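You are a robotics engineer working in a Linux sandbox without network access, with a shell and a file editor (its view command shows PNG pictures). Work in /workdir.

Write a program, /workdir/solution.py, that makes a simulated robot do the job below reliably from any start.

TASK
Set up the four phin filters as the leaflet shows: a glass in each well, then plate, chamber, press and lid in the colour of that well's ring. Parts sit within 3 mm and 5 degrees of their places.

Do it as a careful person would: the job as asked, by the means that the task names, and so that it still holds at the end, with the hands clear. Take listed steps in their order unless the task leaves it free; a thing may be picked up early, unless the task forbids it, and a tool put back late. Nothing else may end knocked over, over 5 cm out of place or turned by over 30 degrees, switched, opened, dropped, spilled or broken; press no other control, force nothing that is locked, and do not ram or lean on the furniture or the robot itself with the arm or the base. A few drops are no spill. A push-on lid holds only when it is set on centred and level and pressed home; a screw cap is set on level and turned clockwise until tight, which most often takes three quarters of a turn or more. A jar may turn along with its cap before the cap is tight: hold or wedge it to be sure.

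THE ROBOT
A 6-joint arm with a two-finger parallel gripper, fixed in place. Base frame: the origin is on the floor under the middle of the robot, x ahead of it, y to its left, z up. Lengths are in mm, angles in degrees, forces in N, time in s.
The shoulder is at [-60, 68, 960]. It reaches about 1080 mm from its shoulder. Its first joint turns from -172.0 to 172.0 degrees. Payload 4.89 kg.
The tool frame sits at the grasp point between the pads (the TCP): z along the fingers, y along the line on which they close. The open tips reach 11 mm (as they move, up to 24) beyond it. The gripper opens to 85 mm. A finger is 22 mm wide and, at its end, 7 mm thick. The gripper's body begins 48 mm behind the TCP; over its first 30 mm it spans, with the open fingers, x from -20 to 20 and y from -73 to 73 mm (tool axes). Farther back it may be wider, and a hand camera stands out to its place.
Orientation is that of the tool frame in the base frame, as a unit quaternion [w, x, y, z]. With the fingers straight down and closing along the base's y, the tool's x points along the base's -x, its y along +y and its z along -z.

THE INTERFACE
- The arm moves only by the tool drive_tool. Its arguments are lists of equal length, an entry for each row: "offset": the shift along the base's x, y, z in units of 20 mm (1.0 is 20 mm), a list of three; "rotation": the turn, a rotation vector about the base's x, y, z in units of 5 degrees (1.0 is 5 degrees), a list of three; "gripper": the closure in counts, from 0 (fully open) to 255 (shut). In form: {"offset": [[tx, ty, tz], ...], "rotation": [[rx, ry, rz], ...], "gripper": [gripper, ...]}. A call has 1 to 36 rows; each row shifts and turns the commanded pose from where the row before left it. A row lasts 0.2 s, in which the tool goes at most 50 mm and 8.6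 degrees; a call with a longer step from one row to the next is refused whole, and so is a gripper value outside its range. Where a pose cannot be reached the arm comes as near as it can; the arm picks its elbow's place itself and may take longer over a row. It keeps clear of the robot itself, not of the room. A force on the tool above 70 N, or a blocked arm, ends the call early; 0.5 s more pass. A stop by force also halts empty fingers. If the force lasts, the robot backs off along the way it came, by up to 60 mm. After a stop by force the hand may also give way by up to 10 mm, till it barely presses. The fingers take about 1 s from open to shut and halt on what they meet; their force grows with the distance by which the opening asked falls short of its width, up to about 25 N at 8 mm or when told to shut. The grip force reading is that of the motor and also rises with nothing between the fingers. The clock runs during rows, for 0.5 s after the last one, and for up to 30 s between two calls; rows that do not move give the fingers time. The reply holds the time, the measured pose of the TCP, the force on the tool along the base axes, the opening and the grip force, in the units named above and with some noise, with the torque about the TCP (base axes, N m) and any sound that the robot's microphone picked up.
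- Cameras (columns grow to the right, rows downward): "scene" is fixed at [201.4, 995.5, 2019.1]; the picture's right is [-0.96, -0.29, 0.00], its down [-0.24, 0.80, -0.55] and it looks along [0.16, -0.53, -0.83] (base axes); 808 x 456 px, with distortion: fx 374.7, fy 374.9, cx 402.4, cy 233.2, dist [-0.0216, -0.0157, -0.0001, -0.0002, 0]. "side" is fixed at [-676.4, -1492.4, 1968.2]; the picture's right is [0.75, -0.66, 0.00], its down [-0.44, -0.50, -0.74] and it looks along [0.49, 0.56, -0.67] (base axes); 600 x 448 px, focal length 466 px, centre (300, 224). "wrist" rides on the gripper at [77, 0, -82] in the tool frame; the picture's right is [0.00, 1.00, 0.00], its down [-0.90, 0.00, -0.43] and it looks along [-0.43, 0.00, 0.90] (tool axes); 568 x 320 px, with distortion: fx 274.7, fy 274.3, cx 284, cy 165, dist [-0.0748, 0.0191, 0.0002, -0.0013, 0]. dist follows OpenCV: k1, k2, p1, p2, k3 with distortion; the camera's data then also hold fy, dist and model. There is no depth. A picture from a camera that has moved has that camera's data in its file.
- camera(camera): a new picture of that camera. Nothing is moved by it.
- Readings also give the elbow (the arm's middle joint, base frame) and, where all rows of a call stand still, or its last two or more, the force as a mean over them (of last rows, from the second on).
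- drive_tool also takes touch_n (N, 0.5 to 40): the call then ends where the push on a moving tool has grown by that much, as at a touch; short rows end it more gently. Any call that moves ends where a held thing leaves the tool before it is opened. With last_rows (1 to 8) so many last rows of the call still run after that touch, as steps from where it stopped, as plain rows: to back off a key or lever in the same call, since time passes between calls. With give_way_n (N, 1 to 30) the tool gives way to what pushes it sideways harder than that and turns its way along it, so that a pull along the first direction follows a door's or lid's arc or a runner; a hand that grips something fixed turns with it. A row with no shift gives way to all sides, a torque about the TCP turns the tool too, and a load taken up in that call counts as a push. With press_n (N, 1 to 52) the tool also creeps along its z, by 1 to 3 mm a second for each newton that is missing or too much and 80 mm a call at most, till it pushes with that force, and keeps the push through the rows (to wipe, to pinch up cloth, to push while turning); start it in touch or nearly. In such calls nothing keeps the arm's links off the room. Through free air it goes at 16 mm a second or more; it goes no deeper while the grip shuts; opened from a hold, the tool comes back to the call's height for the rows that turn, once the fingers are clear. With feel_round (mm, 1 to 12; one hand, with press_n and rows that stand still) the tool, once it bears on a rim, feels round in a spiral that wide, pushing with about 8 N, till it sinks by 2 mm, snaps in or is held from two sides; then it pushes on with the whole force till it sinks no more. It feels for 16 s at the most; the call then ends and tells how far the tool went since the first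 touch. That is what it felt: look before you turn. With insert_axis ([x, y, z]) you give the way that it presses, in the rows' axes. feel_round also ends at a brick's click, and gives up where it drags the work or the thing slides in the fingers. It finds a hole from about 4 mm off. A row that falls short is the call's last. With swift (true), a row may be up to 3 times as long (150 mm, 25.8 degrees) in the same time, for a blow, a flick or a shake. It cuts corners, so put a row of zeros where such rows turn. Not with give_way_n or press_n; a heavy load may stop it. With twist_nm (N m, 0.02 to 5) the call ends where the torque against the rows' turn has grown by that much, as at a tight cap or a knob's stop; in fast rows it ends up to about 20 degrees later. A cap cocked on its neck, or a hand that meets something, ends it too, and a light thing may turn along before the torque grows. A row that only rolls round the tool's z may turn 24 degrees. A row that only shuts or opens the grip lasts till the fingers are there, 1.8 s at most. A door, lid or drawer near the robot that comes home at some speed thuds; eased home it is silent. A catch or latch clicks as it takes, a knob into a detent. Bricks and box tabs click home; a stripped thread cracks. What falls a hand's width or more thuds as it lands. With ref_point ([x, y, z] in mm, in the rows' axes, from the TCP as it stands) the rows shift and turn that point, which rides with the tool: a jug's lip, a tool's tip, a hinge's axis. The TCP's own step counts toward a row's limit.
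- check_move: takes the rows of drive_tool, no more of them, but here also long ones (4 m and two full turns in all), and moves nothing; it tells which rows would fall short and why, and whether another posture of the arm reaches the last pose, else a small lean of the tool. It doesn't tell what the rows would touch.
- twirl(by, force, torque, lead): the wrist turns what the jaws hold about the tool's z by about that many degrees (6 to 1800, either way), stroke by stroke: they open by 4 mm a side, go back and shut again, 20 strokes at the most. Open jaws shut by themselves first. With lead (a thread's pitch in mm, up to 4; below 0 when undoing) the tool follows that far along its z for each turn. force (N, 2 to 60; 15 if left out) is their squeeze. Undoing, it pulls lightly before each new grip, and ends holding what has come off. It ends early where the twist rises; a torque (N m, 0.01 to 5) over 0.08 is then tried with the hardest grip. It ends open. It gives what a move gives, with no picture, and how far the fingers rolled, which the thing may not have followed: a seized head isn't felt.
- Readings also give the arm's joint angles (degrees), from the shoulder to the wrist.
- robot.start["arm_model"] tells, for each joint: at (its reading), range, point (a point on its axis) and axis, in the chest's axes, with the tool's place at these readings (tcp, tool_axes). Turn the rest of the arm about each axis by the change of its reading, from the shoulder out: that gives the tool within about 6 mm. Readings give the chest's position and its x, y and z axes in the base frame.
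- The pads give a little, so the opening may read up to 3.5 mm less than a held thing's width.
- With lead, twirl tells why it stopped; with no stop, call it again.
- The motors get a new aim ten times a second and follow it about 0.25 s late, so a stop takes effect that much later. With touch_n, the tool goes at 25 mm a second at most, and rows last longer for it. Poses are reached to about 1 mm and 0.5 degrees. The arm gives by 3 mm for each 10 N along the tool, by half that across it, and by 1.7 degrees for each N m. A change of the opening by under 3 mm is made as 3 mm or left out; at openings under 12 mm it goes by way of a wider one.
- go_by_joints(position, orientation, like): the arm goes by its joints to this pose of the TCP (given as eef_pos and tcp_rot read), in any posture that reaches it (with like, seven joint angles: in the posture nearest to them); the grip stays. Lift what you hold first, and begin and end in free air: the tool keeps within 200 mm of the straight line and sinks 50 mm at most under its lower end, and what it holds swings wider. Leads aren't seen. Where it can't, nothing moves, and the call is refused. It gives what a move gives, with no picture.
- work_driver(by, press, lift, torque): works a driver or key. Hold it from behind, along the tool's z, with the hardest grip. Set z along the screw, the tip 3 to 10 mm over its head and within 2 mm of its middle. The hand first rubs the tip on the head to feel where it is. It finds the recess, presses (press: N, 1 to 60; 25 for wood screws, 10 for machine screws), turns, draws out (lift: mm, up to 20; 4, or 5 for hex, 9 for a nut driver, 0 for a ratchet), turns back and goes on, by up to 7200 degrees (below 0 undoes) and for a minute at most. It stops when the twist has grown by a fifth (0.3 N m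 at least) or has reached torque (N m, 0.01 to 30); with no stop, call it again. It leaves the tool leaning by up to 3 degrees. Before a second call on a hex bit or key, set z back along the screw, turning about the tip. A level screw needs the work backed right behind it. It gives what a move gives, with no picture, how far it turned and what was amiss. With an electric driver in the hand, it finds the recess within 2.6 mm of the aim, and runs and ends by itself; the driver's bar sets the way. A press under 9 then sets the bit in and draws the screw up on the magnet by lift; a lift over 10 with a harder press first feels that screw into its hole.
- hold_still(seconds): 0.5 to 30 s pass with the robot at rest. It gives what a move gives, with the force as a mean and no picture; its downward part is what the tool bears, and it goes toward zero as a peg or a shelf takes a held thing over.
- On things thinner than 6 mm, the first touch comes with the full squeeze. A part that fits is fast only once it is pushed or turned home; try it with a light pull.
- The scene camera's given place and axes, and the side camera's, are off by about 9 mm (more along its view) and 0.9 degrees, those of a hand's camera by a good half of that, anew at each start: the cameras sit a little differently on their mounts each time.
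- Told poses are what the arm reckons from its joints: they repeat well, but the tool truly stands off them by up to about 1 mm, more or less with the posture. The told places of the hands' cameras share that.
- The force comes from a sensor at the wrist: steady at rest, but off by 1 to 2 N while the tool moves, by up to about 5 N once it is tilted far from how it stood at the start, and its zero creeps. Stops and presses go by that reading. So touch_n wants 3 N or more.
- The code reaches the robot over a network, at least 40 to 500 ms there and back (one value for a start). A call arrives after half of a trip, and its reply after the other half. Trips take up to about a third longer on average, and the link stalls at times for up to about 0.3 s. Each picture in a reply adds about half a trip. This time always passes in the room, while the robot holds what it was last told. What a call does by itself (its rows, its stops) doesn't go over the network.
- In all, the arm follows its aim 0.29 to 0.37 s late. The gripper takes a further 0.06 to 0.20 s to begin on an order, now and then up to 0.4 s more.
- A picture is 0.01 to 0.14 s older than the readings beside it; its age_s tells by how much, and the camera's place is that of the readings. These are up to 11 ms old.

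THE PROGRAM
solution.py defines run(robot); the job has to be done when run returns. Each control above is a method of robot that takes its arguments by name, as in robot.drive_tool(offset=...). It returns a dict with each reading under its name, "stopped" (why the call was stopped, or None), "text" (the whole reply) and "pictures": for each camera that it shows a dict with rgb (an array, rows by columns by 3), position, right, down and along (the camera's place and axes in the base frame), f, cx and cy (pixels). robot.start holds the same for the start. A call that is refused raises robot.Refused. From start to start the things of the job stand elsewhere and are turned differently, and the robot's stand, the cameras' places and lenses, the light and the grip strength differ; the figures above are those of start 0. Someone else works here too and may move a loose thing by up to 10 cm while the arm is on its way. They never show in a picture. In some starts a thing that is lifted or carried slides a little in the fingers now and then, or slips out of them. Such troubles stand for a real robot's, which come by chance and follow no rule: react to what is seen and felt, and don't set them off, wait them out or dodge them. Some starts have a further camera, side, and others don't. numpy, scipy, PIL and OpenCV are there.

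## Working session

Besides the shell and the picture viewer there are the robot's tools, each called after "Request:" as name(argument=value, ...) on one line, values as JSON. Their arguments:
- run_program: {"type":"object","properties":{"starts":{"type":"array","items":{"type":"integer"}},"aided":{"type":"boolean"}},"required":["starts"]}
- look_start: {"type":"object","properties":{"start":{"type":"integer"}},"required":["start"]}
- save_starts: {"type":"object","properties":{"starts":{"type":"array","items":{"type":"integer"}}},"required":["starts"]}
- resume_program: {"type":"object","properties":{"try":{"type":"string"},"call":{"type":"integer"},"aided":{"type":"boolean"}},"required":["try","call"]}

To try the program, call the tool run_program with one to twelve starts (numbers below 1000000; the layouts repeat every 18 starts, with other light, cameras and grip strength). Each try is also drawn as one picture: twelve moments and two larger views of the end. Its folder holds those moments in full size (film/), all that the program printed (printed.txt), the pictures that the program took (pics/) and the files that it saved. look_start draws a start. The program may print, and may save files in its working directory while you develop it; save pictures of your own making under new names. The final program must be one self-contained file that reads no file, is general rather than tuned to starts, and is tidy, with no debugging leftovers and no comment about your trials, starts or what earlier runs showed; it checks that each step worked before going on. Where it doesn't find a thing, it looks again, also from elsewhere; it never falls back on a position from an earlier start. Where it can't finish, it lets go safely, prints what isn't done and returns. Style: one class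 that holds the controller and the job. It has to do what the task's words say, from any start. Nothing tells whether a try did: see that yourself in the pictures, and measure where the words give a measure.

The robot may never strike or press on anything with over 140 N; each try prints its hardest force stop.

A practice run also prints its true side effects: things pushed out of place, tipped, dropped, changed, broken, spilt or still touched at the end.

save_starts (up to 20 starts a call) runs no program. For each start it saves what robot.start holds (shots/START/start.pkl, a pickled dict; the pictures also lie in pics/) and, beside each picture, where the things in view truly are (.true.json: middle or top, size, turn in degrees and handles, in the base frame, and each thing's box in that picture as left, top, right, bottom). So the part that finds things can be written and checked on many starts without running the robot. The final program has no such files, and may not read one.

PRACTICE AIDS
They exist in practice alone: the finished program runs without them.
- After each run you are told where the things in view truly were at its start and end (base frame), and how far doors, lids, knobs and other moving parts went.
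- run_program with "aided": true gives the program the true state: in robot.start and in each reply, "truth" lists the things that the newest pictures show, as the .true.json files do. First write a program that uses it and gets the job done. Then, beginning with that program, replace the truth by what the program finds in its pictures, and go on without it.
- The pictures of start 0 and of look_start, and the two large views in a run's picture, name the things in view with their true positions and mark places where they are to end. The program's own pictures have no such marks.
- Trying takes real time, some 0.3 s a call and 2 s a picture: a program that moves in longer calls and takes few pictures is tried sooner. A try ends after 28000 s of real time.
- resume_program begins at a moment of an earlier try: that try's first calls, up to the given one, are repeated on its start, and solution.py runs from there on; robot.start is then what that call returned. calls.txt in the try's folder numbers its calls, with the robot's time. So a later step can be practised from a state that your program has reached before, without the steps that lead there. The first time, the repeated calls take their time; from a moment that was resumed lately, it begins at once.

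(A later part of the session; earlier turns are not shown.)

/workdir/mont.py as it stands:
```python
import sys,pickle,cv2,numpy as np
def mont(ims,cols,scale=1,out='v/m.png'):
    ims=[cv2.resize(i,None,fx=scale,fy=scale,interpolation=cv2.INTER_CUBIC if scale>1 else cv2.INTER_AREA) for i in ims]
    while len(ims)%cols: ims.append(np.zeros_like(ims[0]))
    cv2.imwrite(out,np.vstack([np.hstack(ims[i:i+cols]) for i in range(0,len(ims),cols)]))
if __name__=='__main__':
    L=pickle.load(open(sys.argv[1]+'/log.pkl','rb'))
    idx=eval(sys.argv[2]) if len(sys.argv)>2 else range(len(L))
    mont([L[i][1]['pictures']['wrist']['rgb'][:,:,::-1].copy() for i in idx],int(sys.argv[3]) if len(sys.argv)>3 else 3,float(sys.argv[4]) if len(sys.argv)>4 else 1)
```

```bash
cd /workdir && cat controller.py | head -360
```

```text
class PhinSetter:
    """Drives the arm, keeps track of the parts and builds the four filters layer by layer.

    A step that goes wrong raises RuntimeError; `build` then looks at what is there and tries again.
    """

    def __init__(self, robot):
        self.robot = robot
        self.read(robot.start)
        self.count = 0
        self.told_turn = turn_of(self.pose).inv() * self.camera_turn(robot.start["pictures"]["wrist"])
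        self.mount = (MOUNT, self.told_turn.as_matrix())
        self.white = None
        self.wells = {}
        self.leaflet = None
        self.layers = dict.fromkeys(COLOURS, 0)
        self.loose = []
        self.held = None
        self.vacated = []
        self.last_place = None
        self.grasps = []
        self.tries = Counter()
        self.vain_searches = Counter()
        self.trouble = None

    @staticmethod
    def require(condition, trouble):
        if not condition:
            raise RuntimeError(trouble)

    def attempt(self, step, *arguments):
        """Runs a step; False if it went wrong."""
        try:
            step(*arguments)
        except (RuntimeError, self.robot.Refused) as trouble:
            self.trouble = trouble
            return False
        return True

    # ----- the arm

    def read(self, reply):
        self.state, self.opening = reply, reply["gripper_width"]
        angles = (Rotation.from_quat(np.roll(reply["tcp_rot"], -1)) * DOWN.inv()).as_euler("ZYX", degrees=True)
        joints = reply["joint angles"]
        angles[0] += 360 * np.round((joints[0] - joints[6] - angles[0]) / 360)
        self.pose = np.r_[reply["eef_pos"], angles]

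    def drive(self, poses, **options):
        """Runs rows through the poses; False if something stopped them. Raises if a held part is lost."""
        poses = np.vstack([self.pose, poses, poses[-1]])
        turns = turn_of(poses)
        offsets = np.diff(poses[:, :3], axis=0) / 20
        rotations = (turns[1:] * turns[:-1].inv()).as_rotvec(degrees=True) / 5
        for rows in np.array_split(np.arange(len(offsets)), -(-len(offsets) // 36)):
            self.read(self.robot.drive_tool(offset=offsets[rows].tolist(), rotation=rotations[rows].tolist(),
                                            gripper=[self.count] * len(rows), **options))
            stopped = self.state["stopped"] or ""
            halted = stopped or "out of reach" in self.state["text"]
            if self.held and "left the tool" in stopped:
                self.set_opening(0)
            if self.held and self.opening < self.held.width - 8:
                self.held, self.last_place = None, self.pose[:3]
                raise RuntimeError("the part slipped out of the fingers")
            if halted:
                return False
        return True

    def move(self, goal, step=30.0):
        return self.drive([within_reach(p) for p in eased(self.pose, goal, step)])

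    def feel_to(self, goal, step=4.5):
        """Creeps toward a pose; False if the hand touches something on the way."""
        rows = int(max(np.linalg.norm(goal[:3] - self.pose[:3]), np.linalg.norm(goal[3:] - self.pose[3:])) / step) + 1
        return self.drive(np.linspace(self.pose, goal, rows + 1)[1:], touch_n=4)

    def travel(self, goal):
        """Goes to a pose, or to above it, without coming near anything that stands on the table."""
        way = np.vstack([self.pose, [within_reach(p) for p in eased(self.pose, goal)]])
        safe = np.array([self.skyline(p) + hang(p, self.opening, self.held) for p in way])
        rows = np.arange(len(way))
        way[:, 2] = np.maximum(way[:, 2], (safe - 25 * abs(rows[:, None] - rows)).max(1))
        return self.drive([within_reach(p) for p in (*eased(self.pose, way[0]), *way[1:])])

    def approach(self, goal):
        """Travels to above a pose and feels its way down to it."""
        self.require(self.travel(goal), "the arm didn't get to its place")
        self.require(self.feel_to(goal), "something was in the way")

    def rise(self):
        """Goes straight up, clear even of parts that lie on one another."""
        self.move(shifted(self.pose, max(self.tray + 230 - self.pose[2], 0) * UP))

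    def set_opening(self, width):
        self.count = int(np.clip(round(3 * (85.2 - width)), 0, 255))
        self.read(self.robot.drive_tool(offset=[[0, 0, 0]], rotation=[[0, 0, 0]], gripper=[self.count]))

    # ----- the camera

    @staticmethod
    def camera_turn(picture):
        return Rotation.from_matrix(np.c_[picture["right"], picture["down"], picture["along"]])

    def look(self):
        picture = self.robot.camera(camera="wrist")["pictures"]["wrist"]
        white = white_of(picture) if self.white is None else self.white
        axes = (self.camera_turn(picture) * self.told_turn.inv()).as_matrix()
        view = make_view(picture, self.pose[:3], axes, self.opening, white)
        view.white = white
        return mount_camera(view, *self.mount)

    def look_from(self, pose):
        self.travel(pose)
        return self.look()

    def viewpoint(self, target, depth, yaw, pitch, roll=0.0, above=0.0):
        """The pose from which the camera, `depth` higher than a target, sees it `above` degrees over its middle."""
        pose = np.array([0, 0, 0, yaw, pitch, roll], float)
        place, turn = self.mount
        ray = turn_of(pose).apply(turn @ (0, -np.tan(np.radians(above)), 1))
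        return shifted(pose, target + ray * depth / ray[2] - turn_of(pose).apply(place))

    # ----- the carrier

    @property
    def middle(self):
        return np.mean(list(self.wells.values()), 0)

    @property
    def tray(self):
        return self.middle[2] - TRAY_DEPTH

    @staticmethod
    def rings_in(view, level, around, span):
        """The carrier's rings that a view shows, by colour."""
        rings = {}
        for place in candidates(view, "ring", level, around, span):
            if colour_shares(view, "ring", place)[:4].max() > 0.5:
                ring = fit_part([view], "ring", place, doubt=(5, 5, 10, 0.01, 0.01), search=5)
                shares = colour_shares(view, "ring", ring.foot)[:4]
                if ring.score > 0.85 and ring.share > 0.6 and shares.max() > 0.5:
                    rings[COLOURS[np.argmax(shares)]] = ring.foot
        return rings

    def rings_anywhere(self, view):
        """The most rings of the right spacing that a view shows on any one level."""
        best = {}
        for depth in np.geomspace(240, 520, 22):
            level = view.eye[2] - depth
            rings = self.rings_in(view, level, on_level(view, view.centre, level), depth * 0.9)
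            gaps = [apart(a, b) / WELL_PITCH for a, b in combinations(rings.values(), 2)]
            if len(rings) > len(best) and all(min(abs(g - 1), abs(g - 2 ** 0.5)) < 0.08 for g in gaps):
                best = rings
            if len(best) == 4:
                break
        return best

    def swing(self, goal):
        """Goes to a pose on a curve round the robot."""
        while abs(azimuth(goal) - azimuth(self.pose)) > 60:
            by = np.copysign(45, azimuth(goal) - azimuth(self.pose))
            place = SHOULDER + Rotation.from_euler("z", by, degrees=True).apply(self.pose[:3] - SHOULDER)
            if not self.move(np.r_[place, azimuth(place), 0, 0]):
                return
        self.move(goal)

    def find_carrier(self):
        """Looks round the robot until all four rings are in one picture."""
        height, first = max(self.pose[2], 1040), azimuth(self.pose)
        self.move(shifted(self.pose, (height - self.pose[2]) * UP))
        for radius, pitch in ((560, 10), (400, 15), (680, 0)):
            for heading in sorted(np.arange(-120, 121, 40), key=lambda h: abs(h - first / 2) + abs(h) / 3):
                way = np.array([np.cos(np.radians(heading)), np.sin(np.radians(heading))])
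                goal = np.r_[SHOULDER[:2] + radius * way, height, heading, pitch, 0]
                for _ in range(3):
                    self.swing(goal)
                    view = self.look()
                    rings = self.rings_anywhere(view)
                    if len(rings) == 4:
                        self.wells, self.white = rings, view.white
                        self.leaflet = self.middle + (LEAFLET_GAP, 0, -TABLE_DEPTH)
                        return
                    if not rings:
                        break
                    middle = np.mean(list(rings.values()), 0)
                    goal = self.viewpoint(middle, height + 90 - middle[2], azimuth(middle), 10)
        raise RuntimeError("the carrier with its four rings wasn't found")

    def calibrate(self):
        """Finds the camera's true mount, and the wells, from the rings as seen from several sides."""
        stands = ((0, -10, 0), (70, 8, 0), (140, 22, 0), (-70, 8, 0), (-150, 22, 0), (-30, 12, -130), (-30, 12, 130))
        sightings = []
        for number, (turn, pitch, aside) in enumerate(stands):
            self.move(self.viewpoint(self.middle + (0, aside, 0), 235, azimuth(self.middle) + turn, pitch, above=4))
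            view = self.look()
            for colour, foot in self.rings_in(view, self.middle[2], self.middle, 120).items():
                sightings.append((number, COLOURS.index(colour), view.tcp, view.axes, (foot - view.eye) @ view.cam))
        self.require(len(sightings) >= 18, "the rings were seen too seldom")
        stand, well, tcp, axes, seen = map(np.array, zip(*sightings))

        def unpack(x):
            """The mount, the wells, and how far the tool stood off its reading for each picture."""
            turn = self.told_turn * Rotation.from_rotvec(x[3:6], degrees=True)
            return x[:3], turn.as_matrix(), np.c_[x[7:15].reshape(4, 2), np.full(4, x[6])], x[15:].reshape(-1, 3)

        def misses(x):
            place, turn, wells, slips = unpack(x)
            miss = (np.einsum("ni,nij->nj", wells[well] - tcp - slips[stand], axes) - place) @ turn - seen
            depth = (miss * unit(seen)).sum(1, keepdims=True)
            return np.r_[(miss - depth * unit(seen)).ravel() / 0.12, depth.ravel(), x[15:] / 0.4, x[3:6] / 0.5]

        corners = np.ravel([self.wells[c][:2] for c in COLOURS])
        guess = np.r_[MOUNT, 0, 0, 0, self.middle[2], corners, np.zeros(3 * len(stands))]
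        place, turn, wells, slips = unpack(least_squares(misses, guess, loss="soft_l1", f_scale=1.5).x)
        self.require(abs(slips).max() < 1.5, "the sightings of the rings disagree")
        self.mount, self.wells = (place, turn), dict(zip(COLOURS, wells))

    def follow_carrier(self):
        """Moves the wells along if the carrier is seen to stand elsewhere."""
        view, found = self.look_from(self.viewpoint(self.middle, 340, azimuth(self.middle), 20)), {}
        for colour, layer in self.layers.items():
            kind = {"glass": "ring", "press": "chamber"}.get(LAYERS[layer], LAYERS[layer])
            for part in find_upright(view, kind, self.middle[2] + GRIPS[kind].seat, self.middle, 200):
                if part.colour == colour:
                    found[colour] = complex(*part.foot[:2])
        if len(found) < 3:
            return
        old, new = np.array([(complex(*self.wells[c][:2]), found[c]) for c in found]).T
        turn = np.exp(1j * np.angle(np.vdot(old - old.mean(), new - new.mean())))
        shift = new.mean() - turn * old.mean()
        if abs(new - old).max() > 3 and abs(turn * old + shift - new).max() < 2:
            for well in self.wells.values():
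                moved = turn * complex(*well[:2]) + shift
                well[:2] = moved.real, moved.imag

    # ----- the stacks

    def seat_of(self, colour, kind):
        return self.wells[colour] + GRIPS[kind].seat * UP

    def stacked(self):
        return [Record(kind=kind, colour=None if kind == "glass" else c, foot=self.seat_of(c, kind), axis=UP)
                for c in COLOURS for kind in LAYERS[:self.layers[c] + 1]]

    def covered(self, colour):
        """Whether a loose part lies over a well."""
        return any(apart(points_on(part), self.wells[colour]).min() < 40 for part in self.loose)

    def see_layer(self, view, colour, layer):
        """The part of a layer as a view shows it in a well; None unless it sits there properly."""
        kind = LAYERS[layer]
        seat = self.seat_of(colour, kind)
        if kind == "press":
            cover = (("chamber", self.seat_of(colour, "chamber")),)
            part = fit_part([view], kind, seat, doubt=(4, 4, 0.3, 0.5, 0.5), search=4, cover=cover)
        else:
            part = fit_part([view], kind, seat, doubt=(4, 4, 1.5, 2, 2), search=5)
        part.colour = None if kind == "glass" else colour
        coloured = kind == "glass" or colour_shares(view, kind, part.foot, part.axis)[COLOURS.index(colour)] > 0.3
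        seated = apart(part.foot, seat) < 5 and abs(part.foot[2] - seat[2]) < 2.5 and lean(part.axis) < 3.5
        return part if part.score > LEAST_FIT[kind] and coloured and seated else None

    def over_well(self, colour, layer, yaw, pitch=0.0, roll=0.0):
        """The pose from which the camera sees a layer of a stack beside whatever is held."""
        kind = LAYERS[layer]
        return self.viewpoint(self.seat_of(colour, kind) + HEIGHT[kind] * UP, 205, yaw, pitch, roll, above=19)

    def check_layer(self, colour, layer):
        """Like see_layer, but goes to look, from up to three sides."""
        ahead = azimuth(self.wells[colour])
        for yaw, pitch in (self.pose[3:5].clip((-np.inf, 0), (np.inf, 25)), (ahead - 70, 0), (ahead + 70, 0)):
            part = self.see_layer(self.look_from(self.over_well(colour, layer, yaw, pitch)), colour, layer)
            if part:
                return part
        return None

    def check_new_layer(self, colour):
        """Whether the next part sits in a well. It counts as done unless it is off centre and must be set again."""
        layer = self.layers[colour]
        part = self.check_layer(colour, layer + 1)
        if part:
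            self.forget(part)
            allowed = 3.0 if part.kind == "press" else min(0.8 + 0.6 * self.tries[colour, layer], 2.6)
            if apart(middle_of(part), self.wells[colour]) < allowed:
                self.layers[colour] += 1
            else:
                self.remember(part)
        return part is not None

    def check_stacks(self):
        """Takes back the top layer of each stack on which it isn't seen to sit."""
        for colour, layer in self.layers.items():
            if layer and not self.covered(colour) and not self.check_layer(colour, layer):
                self.layers[colour] -= 1
                self.last_place = self.wells[colour]

    # ----- the loose parts

    def kinds_left(self):
        return ORDER[min(self.layers.values()):]

    def forget(self, part):
        self.loose = [p for p in self.loose if np.linalg.norm(middle_of(p) - middle_of(part)) > 20]

    def remember(self, part):
        """Lists a part that was measured well; it is a stray unless it stands upright on a tray."""
        self.forget(part)
        part.stray = lean(part.axis) > 3 or abs(part.foot[2] - self.tray) > 2
        part.trust, part.view = part.score + 0.2, None
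        self.loose.append(part)

    def wanted(self, kind, colour):
        """The loose parts that would do, the one to take first in front."""
        return sorted((p for p in self.loose if p.kind == kind and p.colour in (None, colour)), key=self.urgency)

    def urgency(self, part):
        """Strays go first, then the parts near the carrier, so that few are carried over others."""
        failures = sum(apart(foot, part.foot) < 10 for foot, _ in self.grasps)
        return apart(part.foot, self.middle) + 1000 * (failures // 2 - part.stray + (part.trust < 0.5))

    def scan(self, view):
        """Brings the list of loose parts up to date with a view."""
        for part in self.loose:
            again = fit_part([view], part.kind, part.foot, part.axis, doubt=(3, 3, 0.3, 0.3, 0.3))
            if again.share > 0.6 and apart(part.foot, view.eye) < 220:
                if again.score > (0.45 if part.stray else 0.55):
                    part.foot, part.view = again.foot, view
                else:
                    part.trust *= 0.5
        around = on_level(view, view.centre - (0, 20), self.tray)
        for kind in self.kinds_left():
            for part in find_upright(view, kind, self.tray, around, min(view.eye[2] - self.tray, 260)):
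                if apart(part.foot, list(self.wells.values())).min() > 70:
                    part.trust, part.view, part.stray = part.score * part.share ** 0.5, view, False
                    self.loose.append(part)
        kept = []
        for part in sorted(self.loose, key=lambda p: -p.trust):
            if part.trust > 0.25 and not any(rivals(view, part, other) for other in kept):
                kept.append(part)
        self.loose = kept

    def survey(self, done, wide=False):
        """Looks over the trays on both sides of the carrier, and if `wide` all round, until `done` holds."""
        stands = [(ahead, side * way, 0, 12) for way in (1, -1) for ahead, side in ((25, 200), (25, 370), (-90, 280))]
        stands += [(ahead, side, yaw, pitch) for ahead, yaw, pitch in ((-30, 35, 5), (-190, -25, 15))
                   for side in range(-480, 481, 160) if wide]
        for ahead, side, yaw, pitch in stands:
            if not done():
                self.scan(self.look_from(np.r_[self.middle + (ahead, side, 190), yaw, pitch, 0]))

    def examine(self, place, kind, colour, turn):
        """Looks at a place from four sides for parts in any attitude. Returns doubtful places to look at again."""
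        place, views = np.r_[place[:2], self.tray], []
        pitch = 14 if apart(place, self.middle) < 40 else 0
        for side in (-150, -70, 10, 100):
            views.append(self.look_from(self.viewpoint(place + 30 * UP, 280, azimuth(place) + side + turn, pitch)))
            self.scan(views[-1])
        known = self.stacked() + [p for p in self.loose if p.kind != kind and p.trust > 0.65]
```

```bash
cd /workdir && cat controller.py | tail -n +361
```

```text
        found = find_strays(views, kind, None if kind == "glass" else colour, place, known)
        for part in found:
            if part.score > 0.57 and (part.kind == "glass" or part is found[0]):
                self.remember(part)
        return [middle_of(part) for part in found if 0.4 < part.score <= 0.57][:1]

    def search(self, kind, colour, count=1):
        """Looks for parts until enough are known: where the last one was, on the trays, then all over the table."""
        def done():
            parts = self.wanted(kind, colour)
            return len(parts) >= count or any(p.stray for p in parts)

        start = self.middle if self.last_place is None else self.last_place
        places = [self.middle + (ahead, side, 0) for ahead in (-150, 90) for side in range(-400, 401, 200)]
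        places = [start] + sorted(places + [self.middle], key=lambda place: apart(place, start))
        for number in range(18 if self.vain_searches[kind, colour] < 2 else 0):
            if done() or not places:
                break
            self.rise()
            self.set_opening(85)
            doubtful = self.examine(places.pop(0), kind, colour, 12 * (number % 4))
            if number % 3 < 2:
                places = doubtful + places
            if number == 1:
                self.survey(done, wide=True)
        self.vain_searches[kind, colour] += not done()
        self.require(self.wanted(kind, colour), "it wasn't found")

    # ----- room for the hand

    def skyline(self, place):
        """The height at which anything passes safely over a place."""
        tops = [self.middle[2]] + [self.tray + HEIGHT[kind] for kind in self.kinds_left()]
        for part in self.stacked() + [p for p in self.loose if p.stray]:
            top = max(part.foot[2], part.foot[2] + HEIGHT[part.kind] * part.axis[2])
            top += RADIUS[part.kind] * np.hypot(*part.axis[:2])
            tops.append(top - 0.7 * max(apart(place, part.foot) - 130, 0))
        ahead, aside = place[:2] - self.leaflet[:2]
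        tops.append(self.leaflet[2] + min(3 * (ahead + 60), 280, 3 * (350 - abs(aside))))
        return max(tops) + 22

    def obstacles(self, but=None):
        """Points on the parts, the carrier and the leaflet."""
        x, y = (self.wells["red"] - self.middle)[:2]
        top = np.mgrid[-0.5:0.5:15j, -0.5:0.5:15j, 0:1].reshape(3, -1).T * CARRIER_SIDE
        carrier = self.middle + Rotation.from_euler("z", np.arctan2(y, x) + np.pi / 4).apply(top)
        leaflet = self.leaflet + [(0.35 * z, aside, z) for z in range(0, 271, 30) for aside in range(-220, 221, 20)]
        return np.vstack([carrier, leaflet] + [points_on(p) for p in self.loose + self.stacked() if p is not but])

    def choose(self, options, opening, points):
        """Of some (cost, pose) pairs, the cheapest pose that is in reach and leaves room round the hand, if any."""
        best, least = None, np.inf
        for cost, pose in sorted(options, key=lambda option: option[0]):
            if cost < least and min(*spare_reach(pose), *spare_reach(backed(pose, 70))) > 0:
                gap = clearance(pose, opening, points[apart(points, pose) < 400])
                cost += 0.15 * max(14 - gap, 0) ** 2
                if gap > 1 and cost < least:
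                    best, least = pose, cost
        return best

    # ----- gripping

    @staticmethod
    def grip_width(part):
        return GRIPS[part.kind].girth if toppled(part) else GRIPS[part.kind].width

    def grasp_pose(self, part, angles):
        """The pose, at given angles, in which the closed fingers hold a part."""
        pose, width = np.r_[0, 0, 0, angles], self.grip_width(part)
        along = turn_of(pose).apply(UP)
        if toppled(part):
            tips = part.foot + WAIST[part.kind] * part.axis + 8 * along
        else:
            slant = along - part.axis * (along @ part.axis)
            tip = GRIPS[part.kind].tip - (3 if part.kind == "press" and np.linalg.norm(slant) > 0.1 else 0)
            tips = part.foot + part.axis * (tip + 11 * np.linalg.norm(slant)) + 12 * slant
        return shifted(pose, tips - along * tip_reach(width))

    def plan_grasp(self, part):
        """The grasp that slants least against the part, or for a toppled one lets the hand right it best."""
        ahead, width, options = azimuth(part.foot), self.grip_width(part), []
        tried = [yaw for foot, yaw in self.grasps if apart(foot, part.foot) < 10]
        slants = range(-180, 180, 6) if toppled(part) else (0, -5, 5, *range(-28, -9, 3), *range(10, 40, 3))
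        ways = np.array(list(product(range(0, 360, 10), slants)))
        tilt = Rotation.from_rotvec(unit(np.cross(UP, part.axis)) * lean(part.axis), degrees=True)
        turns = (tilt * Rotation.from_euler("ZY", ways, degrees=True)).as_euler("ZYX", degrees=True)
        for slant, (yaw, pitch, roll) in zip(ways[:, 1], turns):
            if abs(pitch) > 62 or abs(roll) > 20:
                continue
            yaw = (yaw - ahead + 195) % 360 - 195 + ahead
            pose = self.grasp_pose(part, (yaw, pitch, roll))
            if toppled(part):
                cost = abs(slant - np.clip(slant, *PITCH_RANGE)) + 0.1 * abs(pitch)
            else:
                cost = abs(slant) + 15 * (slant < -10 or part.kind == "press" and abs(slant) > 6)
            cost += 0.03 * abs(yaw - ahead) + 0.5 * abs(roll) + 10 * sum(abs(yaw - y) < 25 for y in tried)
            if pose[2] - hang(pose, width) > self.tray - 4:
                options.append((cost, pose))
        return self.choose(options, min(width + 17, 85), self.obstacles(part))

    def fetch(self, kind, colour):
        """Goes to a part until it is seen from close by where it was expected, and picks it up."""
        for _ in range(6):
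            self.search(kind, colour)
            part = self.wanted(kind, colour)[0]
            self.last_place, opening = part.foot, min(self.grip_width(part) + 17, 85)
            grasp = self.plan_grasp(part)
            if grasp is None:
                self.grasps.append((part.foot, np.inf))
                self.forget(part)
                raise RuntimeError("there was no room to grip it")
            gap = clearance(grasp, opening, self.obstacles(part))
            self.set_opening(max(opening, 73))
            view = self.look_from(backed(grasp, 70))
            self.scan(view)
            seen = [p for p in self.wanted(kind, colour) if p.view is view and apart(p.foot, self.last_place) < 8]
            if not seen:
                self.forget(part)
            elif clearance(grasp, opening, self.obstacles(seen[0])) > min(gap - 3, 7):
                return self.pick(seen[0], self.grasp_pose(seen[0], grasp[3:]))
        raise RuntimeError("it wasn't seen twice in one place")

    def pick(self, part, grasp):
        """Comes down round a part, checks that it's between the fingers, grips it and lifts it."""
        width = self.grip_width(part)
        self.grasps.append((part.foot, grasp[3]))
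        self.set_opening(min(width + 17, 85))
        self.approach(backed(grasp, 62))
        touched = not self.feel_to(grasp)
        self.require(not touched or np.linalg.norm(self.pose[:3] - grasp[:3]) < 4, "something was in the way")
        doubt = (4, 4, 2, 2, 2) if part.stray else (4, 4, 0.2, 0.01, 0.01)
        seen = fit_part([self.look()], part.kind, part.foot, part.axis, doubt, search=5)
        there = seen.score > (0.35 if toppled(part) else 0.5) and apart(seen.foot, part.foot) < 6
        self.require(there, "it wasn't between the fingers")
        if apart(seen.foot, part.foot) > 1.5:
            self.feel_to(shifted(self.pose, (seen.foot - part.foot) * (1, 1, 0)))
        self.set_opening(0)
        if abs(self.opening - width) > 4:
            self.set_opening(min(width + 17, 85))
            raise RuntimeError("the fingers didn't close on it properly")
        back = turn_of(self.pose).inv()
        axis = back.apply(seen.axis)
        self.held = Record(kind=part.kind, colour=part.colour, width=self.opening, axis=unit(axis * (1, 0, 1)),
                           foot=back.apply(seen.foot - self.pose[:3]) * (1, 0, 1),
                           awkward=toppled(part) or part.kind == "press" and lean(-axis) > 6)
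        self.forget(part)
        self.lift(part)
        self.grasps = [(foot, yaw) for foot, yaw in self.grasps if apart(foot, part.foot) >= 10]

    def lift(self, part):
        """Lifts a gripped part. A stray is drawn out of its stack, or up and away from its neighbours, by feel."""
        if not part.stray:
            self.vacated.append(part.foot)
            return self.require(self.move(shifted(self.pose, 60 * UP), 15), "it couldn't be lifted")
        start, points = self.pose, self.obstacles()
        if apart(part.foot, list(self.wells.values())).min() < 15 and not toppled(part):
            way = part.axis
        else:
            ways = [UP, *unit(circle(0.3, 1, 8))]
            tree, outline = KDTree(points), points_on(part)
            way = max(ways, key=lambda w: sum(
                min(tree.query(outline + far * w)[0].min(), clearance(shifted(start, far * w), self.opening, points), 12)
                for far in (8, 20, 40, 60, 80)))
        if not self.feel_to(shifted(start, 80 * way)):
            self.feel_to(start)
            self.release()
            raise RuntimeError("it was caught on something")

    def see_held(self, view):
        """Measures how the part lies in the fingers, where it may have slid or swung."""
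        held, pivot = self.held, np.array([0, 0, tip_reach(self.opening) - 4])

        def fit(slide, swing, doubt, search):
            turn = Rotation.from_euler("y", swing, degrees=True)
            foot, axis = pivot + turn.apply(held.foot + slide * UP - pivot), turn.apply(held.axis)
            return fit_part([view], held.kind, view.tcp + view.axes @ foot, view.axes @ axis, doubt, search,
                            basis=view.axes)

        best, near = fit(0, 0, (0.4, 0.4, 0.1, 0.4, 0.4), 1), fit(0, 0, (4, 0.7, 4, 0.7, 5), 4)
        if near.score > best.score + 0.06:
            best = near
        if best.score < 0.62:
            far = max((fit(slide, swing, (4, 1.4, 4, 2.5, 5), 9) for slide in (0, 14, -12)
                       for swing in (0, 9, -9, 18, -18, 28, -28)), key=lambda part: part.score)
            if far.score > best.score + 0.08:
                best = far
        self.require(best.score > 0.5, "it wasn't seen in the fingers")
        held.foot, held.axis = (best.foot - view.tcp) @ view.axes, best.axis @ view.axes

    # ----- setting down

    def upright_pose(self, foot, yaw):
        """The pose in which the held part stands as upright as the hand allows, its foot at a place."""
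        x, y, z = DOWN.apply(self.held.axis)
        pitch, roll = np.clip(-np.degrees(np.arctan2(x, z)), *PITCH_RANGE), np.degrees(np.arctan2(y, np.hypot(x, z)))
        pose = np.array([0, 0, 0, yaw, pitch, roll])
        return shifted(pose, foot - turn_of(pose).apply(self.held.foot))

    def ways_to(self, foot):
        """(cost, pose) pairs for setting the held part at a place; the hand had best lean toward the robot."""
        poses = [self.upright_pose(foot, azimuth(foot) + turn) for turn in range(-170, 151, 10)]
        return [(0.05 * abs(p[3] - azimuth(foot)) if p[4] < 9 else 0.1 * apart(backed(p, 242), SHOULDER), p)
                for p in poses]

    def lower(self, goal):
        """Lowers the held part until it bears on something; how far it then is above the pose."""
        for _ in range(3):
            before = self.pose[2]
            self.feel_to(shifted(goal, -7 * UP), 3)
            if self.pose[2] < goal[2] + 1.5 or before - self.pose[2] < 1:
                break
        return self.pose[2] - goal[2]

    def release(self):
        """Opens the fingers just enough and draws them straight up."""
        held, self.held = self.held, None
        self.last_place = self.pose[:3]
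        self.set_opening(min(self.opening + (7 if held.awkward else GRIPS[held.kind].slack), 85))
        self.move(shifted(self.pose, 45 * UP), 8)

    def set_aside(self):
        """Stands the held part on a free place near the robot: on a tray, or in front of the carrier."""
        held, points = self.held, self.obstacles()
        spots = self.vacated + [self.middle + (-158, aside, -TABLE_DEPTH) for aside in (0, -55, 55)]
        spots = [s for s in spots if apart(s, SHOULDER) < 880 and apart(points, s).min() > RADIUS[held.kind] + 5]
        for _ in range(3):
            options = [(cost + 0.02 * apart(spot, self.pose) + 3 * (self.tray - spot[2]),
                        np.r_[pose[:2], spot[2] + hang(pose, self.opening, held), pose[3:]])
                       for spot in spots for cost, pose in self.ways_to(spot)]
            goal = self.choose(options, self.opening + 7, points)
            if goal is None:
                break
            foot = goal[:3] + turn_of(goal).apply(held.foot)
            spot = min(spots, key=lambda s: apart(s, foot))
            spots = [s for s in spots if s is not spot]
            if self.travel(goal) and self.lower(goal) < 22:
                self.release()
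                return self.remember(Record(kind=held.kind, colour=held.colour, foot=spot, axis=UP, score=0.4))
        raise RuntimeError("no free place was found to set it down")

    def place(self, colour):
        """Sets the held part on the stack in a well, as near to the well's axis as what is below allows."""
        kind, layer = self.held.kind, self.layers[colour]
        seat, depth = self.seat_of(colour, kind), GRIPS[kind].entry - GRIPS[kind].seat
        self.require(not self.covered(colour), "something lies over its well")
        points = self.obstacles()
        goal = self.choose(self.ways_to(seat), self.opening + 7, points[apart(points, seat) > 45])
        self.require(goal is not None, "there was no room for the hand at its well")
        yaw = goal[3]
        for nudge in ((0, 0), (0, 0), (1, 0), (-1, 0), (0, 1), (0, -1)):
            view = self.look_from(self.over_well(colour, layer, *self.upright_pose(seat, yaw)[3:]))
            self.see_held(view)
            below = self.see_layer(view, colour, layer - (kind == "lid"))
            self.require(below, "what it goes on wasn't seen in its place")
            mouth = (below.foot + below.axis * HEIGHT[below.kind])[:2]
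            aim = np.r_[mouth + (seat[:2] - mouth) / max(apart(seat, mouth) / 0.8, 1) + nudge, seat[2]]
            self.approach(self.upright_pose(aim + (depth + 14) * UP, yaw))
            self.see_held(self.look())
            self.feel_to(self.upright_pose(aim + (depth + 7) * UP, yaw), 3)
            if self.lower(self.upright_pose(aim, yaw)) < min(depth / 2, 6):
                self.release()
                self.set_opening(73)
                return self.require(self.check_new_layer(colour), "it wasn't seen to sit in its place")
            self.move(self.upright_pose(aim + (depth + 14) * UP, yaw), 8)
        raise RuntimeError("it didn't go into its place")

    # ----- the job

    def prepare(self):
        self.find_carrier()
        self.calibrate()
        self.survey(lambda: False)

    def next_well(self):
        """The well to work on, if any: one of the lowest stacks, unless it has failed so often that it must wait."""
        def rank(colour):
            layer = self.layers[colour]
            tries, parts = self.tries[colour, layer], self.wanted(ORDER[layer], colour)
            costs = [self.urgency(p) - 0.5 * apart(p.foot, self.wells[colour]) + 200 * tries * (not p.stray)
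                     for p in parts[:1]]
            return tries >= TRIES - 2, layer, min(costs, default=500)

        return min((c for c, layer in self.layers.items() if layer < len(ORDER) and self.tries[c, layer] < TRIES),
                   key=rank, default=None)

    def install(self, colour):
        """Brings the next part to a well. One that can't go in as it is gripped is stood up and taken anew."""
        for _ in range(4):
            if self.held:
                self.set_aside()
            self.fetch(ORDER[self.layers[colour]], colour)
            if not self.held.awkward:
                return self.place(colour)
        raise RuntimeError("it couldn't be stood up")

    def recover(self, colour, layer):
        """Empties the hand and finds out where the carrier, the stacks and the part for a well now are."""
        if self.held:
            self.set_aside()
        self.rise()
        self.set_opening(85)
        self.follow_carrier()
        if self.layers[colour] == layer and not self.check_new_layer(colour):
            self.search(ORDER[layer], colour, 1 if layer else list(self.layers.values()).count(0))
        self.check_stacks()

    def build(self):
        while colour := self.next_well():
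            layer = self.layers[colour]
            self.tries[colour, layer] += 1
            if not self.attempt(self.install, colour):
                self.attempt(self.recover, colour, layer) or self.attempt(self.recover, colour, layer)

    def let_go(self):
        if not self.attempt(self.set_aside) and self.held:
            self.feel_to(np.r_[self.pose[:2], self.tray, self.pose[3:]])
            self.release()

    def run(self):
        if any(self.attempt(self.prepare) for _ in range(3)):
            while self.next_well():
                self.build()
                if self.held:
                    self.attempt(self.let_go)
                self.attempt(self.check_stacks)
            self.attempt(self.rise)
        for colour, layer in self.layers.items():
            if layer < len(ORDER):
                print(f"Not done: {', '.join(ORDER[layer:])} of the {colour} filter.")
        if self.kinds_left():
            print(f"The last trouble: {self.trouble}.")


def run(robot):
    PhinSetter(robot).run()
```

```bash
cd /workdir && python3 dv.py 017_start102 "[30,31,32,33,34,35,36,37,38]" 3 0.9; cat dv.py; ls runs/017_start102 | head -30
```

```text
import pickle,sys,glob,time
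import numpy as np, cv2
from main import *
from mont import mont
np.set_printoptions(suppress=True,linewidth=200,precision=2)
_C={}
def raw(run):
    if run not in _C: _C[run]=pickle.load(open(glob.glob(f'runs/{run}*/views.pkl')[0],'rb'))
    return _C[run]
def view(run,i):
    d=raw(run)[i]
    v=make_view(dict(rgb=cv2.imdecode(d['jpg'],1),f=d['focal'][0],fy=d['focal'][1],cx=d['centre'][0]+.5,cy=d['centre'][1]+.5,dist=d['dist']),d['tcp'],d['axes'],d['opening'],d['white'])
    v.d=d; return mount_camera(v,*d['mount'])
def draw(v,fits=(),S=2,crop=None):
    im=cv2.resize(np.clip(v.rgb[...,::-1],0,255).astype(np.uint8),None,fx=S,fy=S,interpolation=cv2.INTER_CUBIC)
    for f in fits:
        l=outline(v,f.kind,f.foot,f.axis)
        if not len(l.points): continue
        for u in project(v,f.foot+l.points@frame_of(f.axis).T): cv2.circle(im,(int(round((u[0]+.5)*S-.5)),int(round((u[1]+.5)*S-.5))),0 if S<3 else 1,(255,0,255),-1)
    return im if crop is None else im[crop[1]*S:crop[3]*S,crop[0]*S:crop[2]*S]
def show(run,idx,cols=3,scale=1):
    ims=[]
    for i in idx:
        im=draw(view(run,i),S=1); cv2.putText(im,str(i),(5,20),0,.7,(255,255,255),2); ims.append(im)
    mont(ims,cols,scale)
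if __name__=='__main__': show(sys.argv[1],eval(sys.argv[2]),int(sys.argv[3]) if len(sys.argv)>3 else 3,float(sys.argv[4]) if len(sys.argv)>4 else 1)
calls.txt
film
film.png
log.txt
pics
printed.txt
solution.py
views.pkl
```

View /workdir/v/m.png

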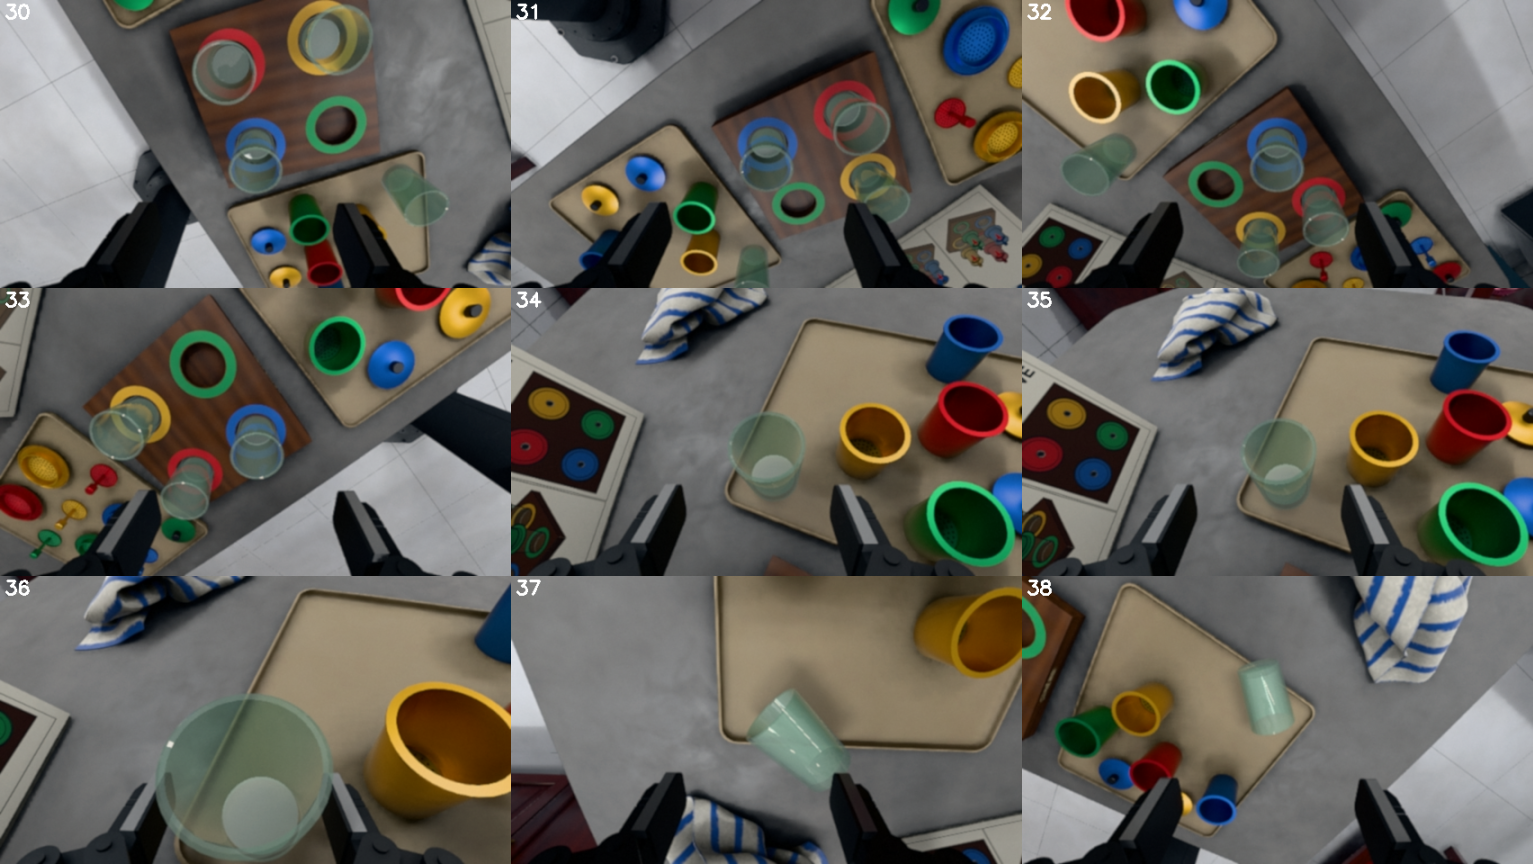

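```bash
cd /workdir && cat debug.py; sed -n 150,400p runs/017_start102/log.txt | grep -v " scan " | head -90
```

```text
# ---------------------------------------------------------------- development hooks
import pickle, time, traceback
np.set_printoptions(suppress=True, precision=1, linewidth=200)
_LOG, _PICS, _FITS = [], [], []
P = PhinSetter
def _say(self, *a, loud=False):
    _LOG.append('%6.1f p%d ' % (self.state['time_s'], len(_PICS) - 1) + ' '.join(str(x) for x in a))
    if loud: print(_LOG[-1][:170])
def _truth(self, a):
    T = [np.array(t['centre']) - middle_of(a) for t in self.state.get('truth') or [] if a.kind in t['name']]
    T = [t for t in T if np.linalg.norm(t) < 25]
    return 'true %s' % T[0] if T else ''
def _name(p): return '%s-%s(%.0f,%.0f%s)%.2f' % ((p.colour or '')[:2], p.kind[:2], *p.foot[:2], ',%.0f,t%.0f' % (p.foot[2], lean(p.axis)) if getattr(p, 'stray', 1) else '', getattr(p, 'trust', getattr(p, 'score', 0)))
def _hook(f):
    name = f.__name__[1:]; old = getattr(P, name)
    setattr(P, name, lambda self, *a, **k: f(self, lambda *b: old(self, *(b or a), **k), *a))
_fit = fit_part
def fit_part(*a, **k):
    _FITS.append(_fit(*a, **k)); del _FITS[:-40]; return _FITS[-1]
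_strays = find_strays
def find_strays(*a):
    r = _strays(*a); _LOG.append('   strays ' + ' '.join(_name(p) for p in r[:5])); return r
@_hook
def _look(self, go):
    v = go()
    _PICS.append(dict(jpg=cv2.imencode('.png', np.clip(v.rgb * v.white, 0, 255).round().astype(np.uint8))[1], white=v.white, tcp=v.tcp, axes=v.axes, opening=v.opening, focal=v.focal, centre=v.centre, dist=v.dist, mount=self.mount, wells={c: w.copy() for c, w in self.wells.items()}, layers=dict(self.layers), held=self.held and dict(vars(self.held)), t=self.state['time_s'], truth=self.state.get('truth')))
    return v
@_hook
def _read(self, go, r):
    go(); s = r.get('stopped')
    if s and 'as much as was asked' not in s or 'out of reach' in r.get('text', ''):
        _say(self, 'STOP', (s or 'reach')[:60], self.pose, 'w', self.opening, 'F', r['force'], loud=True)
    for l in r.get('text', '').split('\n'):
        if 'heard' in l: _say(self, 'SOUND', l, loud=True)
@_hook
def _scan(self, go, v):
    t = time.process_time(); go()
    _say(self, 'scan %.1fs' % (time.process_time() - t), len(self.loose), ' '.join(_name(p) for p in self.loose if p.view is v))
@_hook
def _calibrate(self, go):
    go(); _say(self, 'cal', self.mount[0], self.wells)
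@_hook
def _see_layer(self, go, v, colour, layer):
    r = go(); a = _FITS[-1]
    _say(self, 'layer', colour, a.kind, 'ok' if r else 'NO', 'd', middle_of(a) - HEIGHT[a.kind] / 2 * UP - self.seat_of(colour, a.kind), 'lean %.1f sc %.2f sh %.2f' % (lean(a.axis), a.score, a.share), _truth(self, a)); return r
@_hook
def _see_held(self, go, v):
    h = self.held; f, ax = h.foot, h.axis; del _FITS[:]
    try: go()
    finally: _say(self, 'held', h.colour, h.kind, h.foot, 'tilt', np.degrees(h.axis[:2]), 'sc %.2f %.2f %.2f' % (_FITS[0].score, _FITS[1].score, max(x.score for x in _FITS)), 'w', self.opening, 'moved %.1f %.1f' % (np.linalg.norm(h.foot - f), np.degrees(np.linalg.norm(h.axis - ax))), _truth(self, Record(kind=h.kind, foot=v.tcp + v.axes @ h.foot, axis=v.axes @ h.axis)))
@_hook
def _pick(self, go, part, grasp):
    try: go()
    finally: a = _FITS[-1]; _say(self, 'at', _name(part), grasp[3:] - (azimuth(grasp), 0, 0), 'd', a.foot - part.foot, 'sc %.2f' % a.score, 'w', self.opening, 'gap %.0f' % clearance(grasp, min(self.grip_width(part) + 17, 85), self.obstacles(part)))
@_hook
def _lower(self, go, goal):
    r = go(); _say(self, 'lower miss %.1f' % r, 'side', (self.pose - goal)[:2], 'at', goal, 'w', self.opening); return r
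@_hook
def _attempt(self, go, step, *a):
    def wrapped(*b):
        try: step(*b)
        except Exception as e:
            _say(self, 'TROUBLE', traceback.extract_tb(e.__traceback__)[-2].name, b, repr(e)[:110], loud=True); _say(self, 'loose', ' '.join(_name(p) for p in self.loose)); raise
    r = go(wrapped, *a); _say(self, '==', getattr(step, '__name__', ''), a, r, list(self.layers.values())); return r
@_hook
def _check_new_layer(self, go, colour):
    n = self.layers[colour]; r = go()
    if r and n == self.layers[colour]: _say(self, 'RESEAT', colour, ORDER[n], loud=True)
    return r
def run(robot):
    job = PhinSetter(robot); t0 = time.time()
    try: job.run()
    except Exception as e: print(traceback.format_exc()[-20 if "enough" in str(e) else -900:]); _LOG.append(traceback.format_exc())
    print('layers', list(job.layers.values()), 'sim %.0f real %.0f pics %d' % (job.state['time_s'], time.time() - t0, len(_PICS)))
    open('log.txt', 'w').write('\n'.join(_LOG) + '\n'); pickle.dump(_PICS, open('views.pkl', 'wb'))
 976.8 p115 lower miss -0.3 side [0. 0.] at [545.8 373.3 872.6  37.5  -0.1   0.1] w 50.4
 984.7 p116 layer blue chamber ok d [-0.1 -0.1  0.4] lean 0.3 sc 0.81 sh 1.00 
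 984.7 p116 == install ('blue',) True [3, 3, 3, 3]
1006.5 p118 at re-pr(643,600)0.86 [ 4.2  0.  -0. ] d [0.1 0.2 0. ] sc 0.79 w 12.8 gap 16
1010.9 p119 held red press [-0.6 -0.2 59.7] tilt [0.3 0.1] sc 0.79 0.80 0.80 w 12.8 moved 0.2 0.3 
1010.9 p119 layer red chamber ok d [-0.3  0.1  0.6] lean 0.2 sc 0.82 sh 1.00 
1015.1 p120 held red press [-0.5 -0.3 59.7] tilt [0.1 0.3] sc 0.65 0.66 0.66 w 12.8 moved 0.2 0.3 
1021.9 p120 lower miss -0.9 side [-0.7  0.5] at [557.8 476.2 881.9  43.7   0.1   0.3] w 12.8
1029.8 p121 layer red press ok d [-0.   0.7 -0.1] lean 0.3 sc 0.57 sh 1.00 
1029.8 p121 == install ('red',) True [4, 3, 3, 3]
1047.6 p123 at bl-pr(492,695)0.86 [ 1.9 -0.  -0. ] d [0.1 0.2 0.1] sc 0.73 w 12.8 gap 56
1052.7 p124 held blue press [ 0.2  0.1 58.8] tilt [-0.1 -0.1] sc 0.78 0.80 0.80 w 12.8 moved 0.1 0.4 
1052.7 p124 layer blue chamber ok d [0.1 0.1 0.3] lean 0.4 sc 0.80 sh 1.00 
1056.9 p125 held blue press [ 0.4  0.1 58.8] tilt [-0.4 -0.1] sc 0.69 0.68 0.69 w 12.8 moved 0.3 0.3 
1063.9 p125 lower miss -0.8 side [0.6 0.5] at [545.8 373.1 881.   37.5  -0.4  -0.1] w 12.8
1072.5 p126 layer blue press ok d [ 1.2  0.8 -0. ] lean 0.6 sc 0.55 sh 1.00 
1072.5 p126 == install ('blue',) True [4, 3, 3, 4]
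1091.5 p128 at gr-pr(637,800)0.81 [ -4.2 -19.    0. ] d [ 0.   0.3 -0. ] sc 0.78 w 12.8 gap 53
1102.2 p128 lower miss 0.4 side [-0.2  0.2] at [489.9 691.8 791.5  58.1 -18.9   0. ] w 12.8
1123.7 p130 at gr-pr(492,695)0.75 [1.8 0.  0. ] d [-0.1 -0.1  0. ] sc 0.72 w 12.8 gap 55
1129.1 p131 held green press [ 0.4 -0.2 58.7] tilt [0.  0.2] sc 0.77 0.77 0.77 w 12.8 moved 0.2 0.3 
1129.1 p131 layer green chamber ok d [-0.5 -0.4 -0. ] lean 0.6 sc 0.85 sh 1.00 
1133.3 p132 held green press [ 0.1 -0.2 58.7] tilt [0.2 0.2] sc 0.69 0.69 0.69 w 12.8 moved 0.3 0.2 
1140.1 p132 lower miss -0.3 side [-0.4 -0.5] at [649.3 360.9 880.9  31.5   0.2   0.2] w 12.8
1148.0 p133 layer green press ok d [ 0.2 -0.4 -0.1] lean 0.2 sc 0.67 sh 1.00 
1148.0 p133 == install ('green',) True [4, 3, 4, 4]
1166.7 p135 at go-pr(641,700)0.86 [-0.3 -5.  -0. ] d [-0.5 -0.2 -0. ] sc 0.70 w 12.8 gap 84
1171.1 p136 held gold press [ 4.3  0.3 59.3] tilt [-5.2 -0.3] sc 0.72 0.74 0.74 w 12.8 moved 0.3 0.3 
1171.1 p136 layer gold chamber ok d [-1.  -0.3  0.3] lean 0.8 sc 0.88 sh 1.00 
1175.2 p137 held gold press [ 4.4  0.2 59.2] tilt [-5.4 -0.4] sc 0.65 0.67 0.67 w 12.8 moved 0.1 0.2 
1182.1 p137 lower miss -1.0 side [-0.4 -0.3] at [660.2 463.7 881.6  37.7  -5.4  -0.4] w 12.8
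1190.8 p138 layer gold press ok d [-0.6 -0.1 -0.1] lean 0.1 sc 0.62 sh 1.00 
1190.8 p138 == install ('gold',) True [4, 4, 4, 4]
1213.3 p140 at gr-li(495,597)0.94 [-3.9  0.   0. ] d [0.3 0.4 0.3] sc 0.78 w 13.6 gap 23
1218.7 p141 held green lid [-0.5 -0.1 37.6] tilt [1.2 0.4] sc 0.67 0.74 0.74 w 13.6 moved 0.7 1.3 
1218.7 p141 layer green chamber ok d [-0.3 -0.3  0. ] lean 1.0 sc 0.84 sh 1.00 
1222.9 p142 held green lid [-0.7 -0.2 37.7] tilt [0.9 0.3] sc 0.71 0.72 0.72 w 13.6 moved 0.2 0.3 
1226.7 p142 lower miss -0.1 side [-0.2 -0.5] at [649.  360.7 904.8  31.5   0.9   0.3] w 13.6
1234.5 p143 layer green lid ok d [-1.  -0.9  0.7] lean 0.7 sc 0.80 sh 1.00 
1234.5 p143 == install ('green',) True [4, 4, 5, 4]
1253.0 p145 at go-li(493,96)0.98 [-2.5  0.  -0. ] d [0.3 0.3 0.3] sc 0.83 w 13.6 gap 42
1258.2 p146 held gold lid [-0.2 -0.2 38.8] tilt [0.4 0.2] sc 0.82 0.83 0.83 w 13.6 moved 0.3 0.2 
1258.2 p146 layer gold chamber ok d [-0.6 -0.2  0.5] lean 0.2 sc 0.86 sh 1.00 
1263.2 p147 held gold lid [-0.3 -0.3 38.8] tilt [0.5 0.3] sc 0.81 0.84 0.84 w 13.6 moved 0.1 0.2 
1267.0 p147 lower miss -0.2 side [-0.3 -0. ] at [661.5 464.3 905.9  37.7   0.5   0.3] w 13.6
1275.1 p148 layer gold lid ok d [-1.1 -0.4  1.1] lean 0.5 sc 0.86 sh 1.00 
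1275.1 p148 == install ('gold',) True [4, 5, 5, 4]
1296.5 p150 at bl-li(496,194)0.95 [-4. -0. -0.] d [0.3 0.2 0.3] sc 0.76 w 14.0 gap 67
1301.4 p151 held blue lid [-0.3 -0.2 37.5] tilt [0.1 0.2] sc 0.72 0.75 0.75 w 14.0 moved 0.2 0.3 
1301.4 p151 layer blue chamber ok d [-0.2 -0.1  0.5] lean 0.3 sc 0.82 sh 1.00 
1306.4 p152 held blue lid [-0.3 -0.2 37.4] tilt [0.4 0.3] sc 0.67 0.70 0.70 w 14.0 moved 0.1 0.4 
1310.2 p152 lower miss -0.6 side [ 0.3 -0.1] at [545.6 373.1 904.5  37.5   0.4   0.3] w 14.0
1318.9 p153 layer blue lid ok d [-0.8 -0.5  1.2] lean 1.0 sc 0.81 sh 1.00 
1318.9 p153 == install ('blue',) True [4, 5, 5, 5]
1337.7 p155 at re-li(490,793)0.95 [-1.6 -0.   0. ] d [-0.1  0.7  0.3] sc 0.80 w 14.0 gap 129
1341.9 p156 held red lid [-0.5 -0.2 38.1] tilt [0.4 0.2] sc 0.77 0.80 0.80 w 14.0 moved 0.2 0.3 
1341.9 p156 layer red chamber ok d [-0.1  0.1  0.5] lean 0.2 sc 0.81 sh 1.00 
1346.8 p157 held red lid [-0.5 -0.2 38. ] tilt [0.5 0.2] sc 0.77 0.79 0.79 w 14.0 moved 0.1 0.1 
1350.7 p157 lower miss -0.8 side [0.4 0.1] at [557.9 476.4 905.1  43.7   0.5   0.2] w 14.0
1358.9 p158 layer red lid ok d [-0.6 -0.8  1.4] lean 0.4 sc 0.83 sh 1.00 
1358.9 p158 == install ('red',) True [5, 5, 5, 5]
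1360.5 p159 layer red lid ok d [-0.6 -0.8  1.5] lean 0.3 sc 0.84 sh 1.00 
1363.4 p160 layer gold lid ok d [-1.2 -0.4  1.8] lean 0.4 sc 0.86 sh 1.00 
1366.4 p161 layer green lid ok d [-1.  -0.9  0.2] lean 0.5 sc 0.85 sh 1.00 
1369.4 p162 layer blue lid ok d [-0.7 -1.   1.3] lean 0.7 sc 0.84 sh 1.00 
1369.4 p162 == check_stacks () True [5, 5, 5, 5]
1370.7 p162 == rise () True [5, 5, 5, 5]
```

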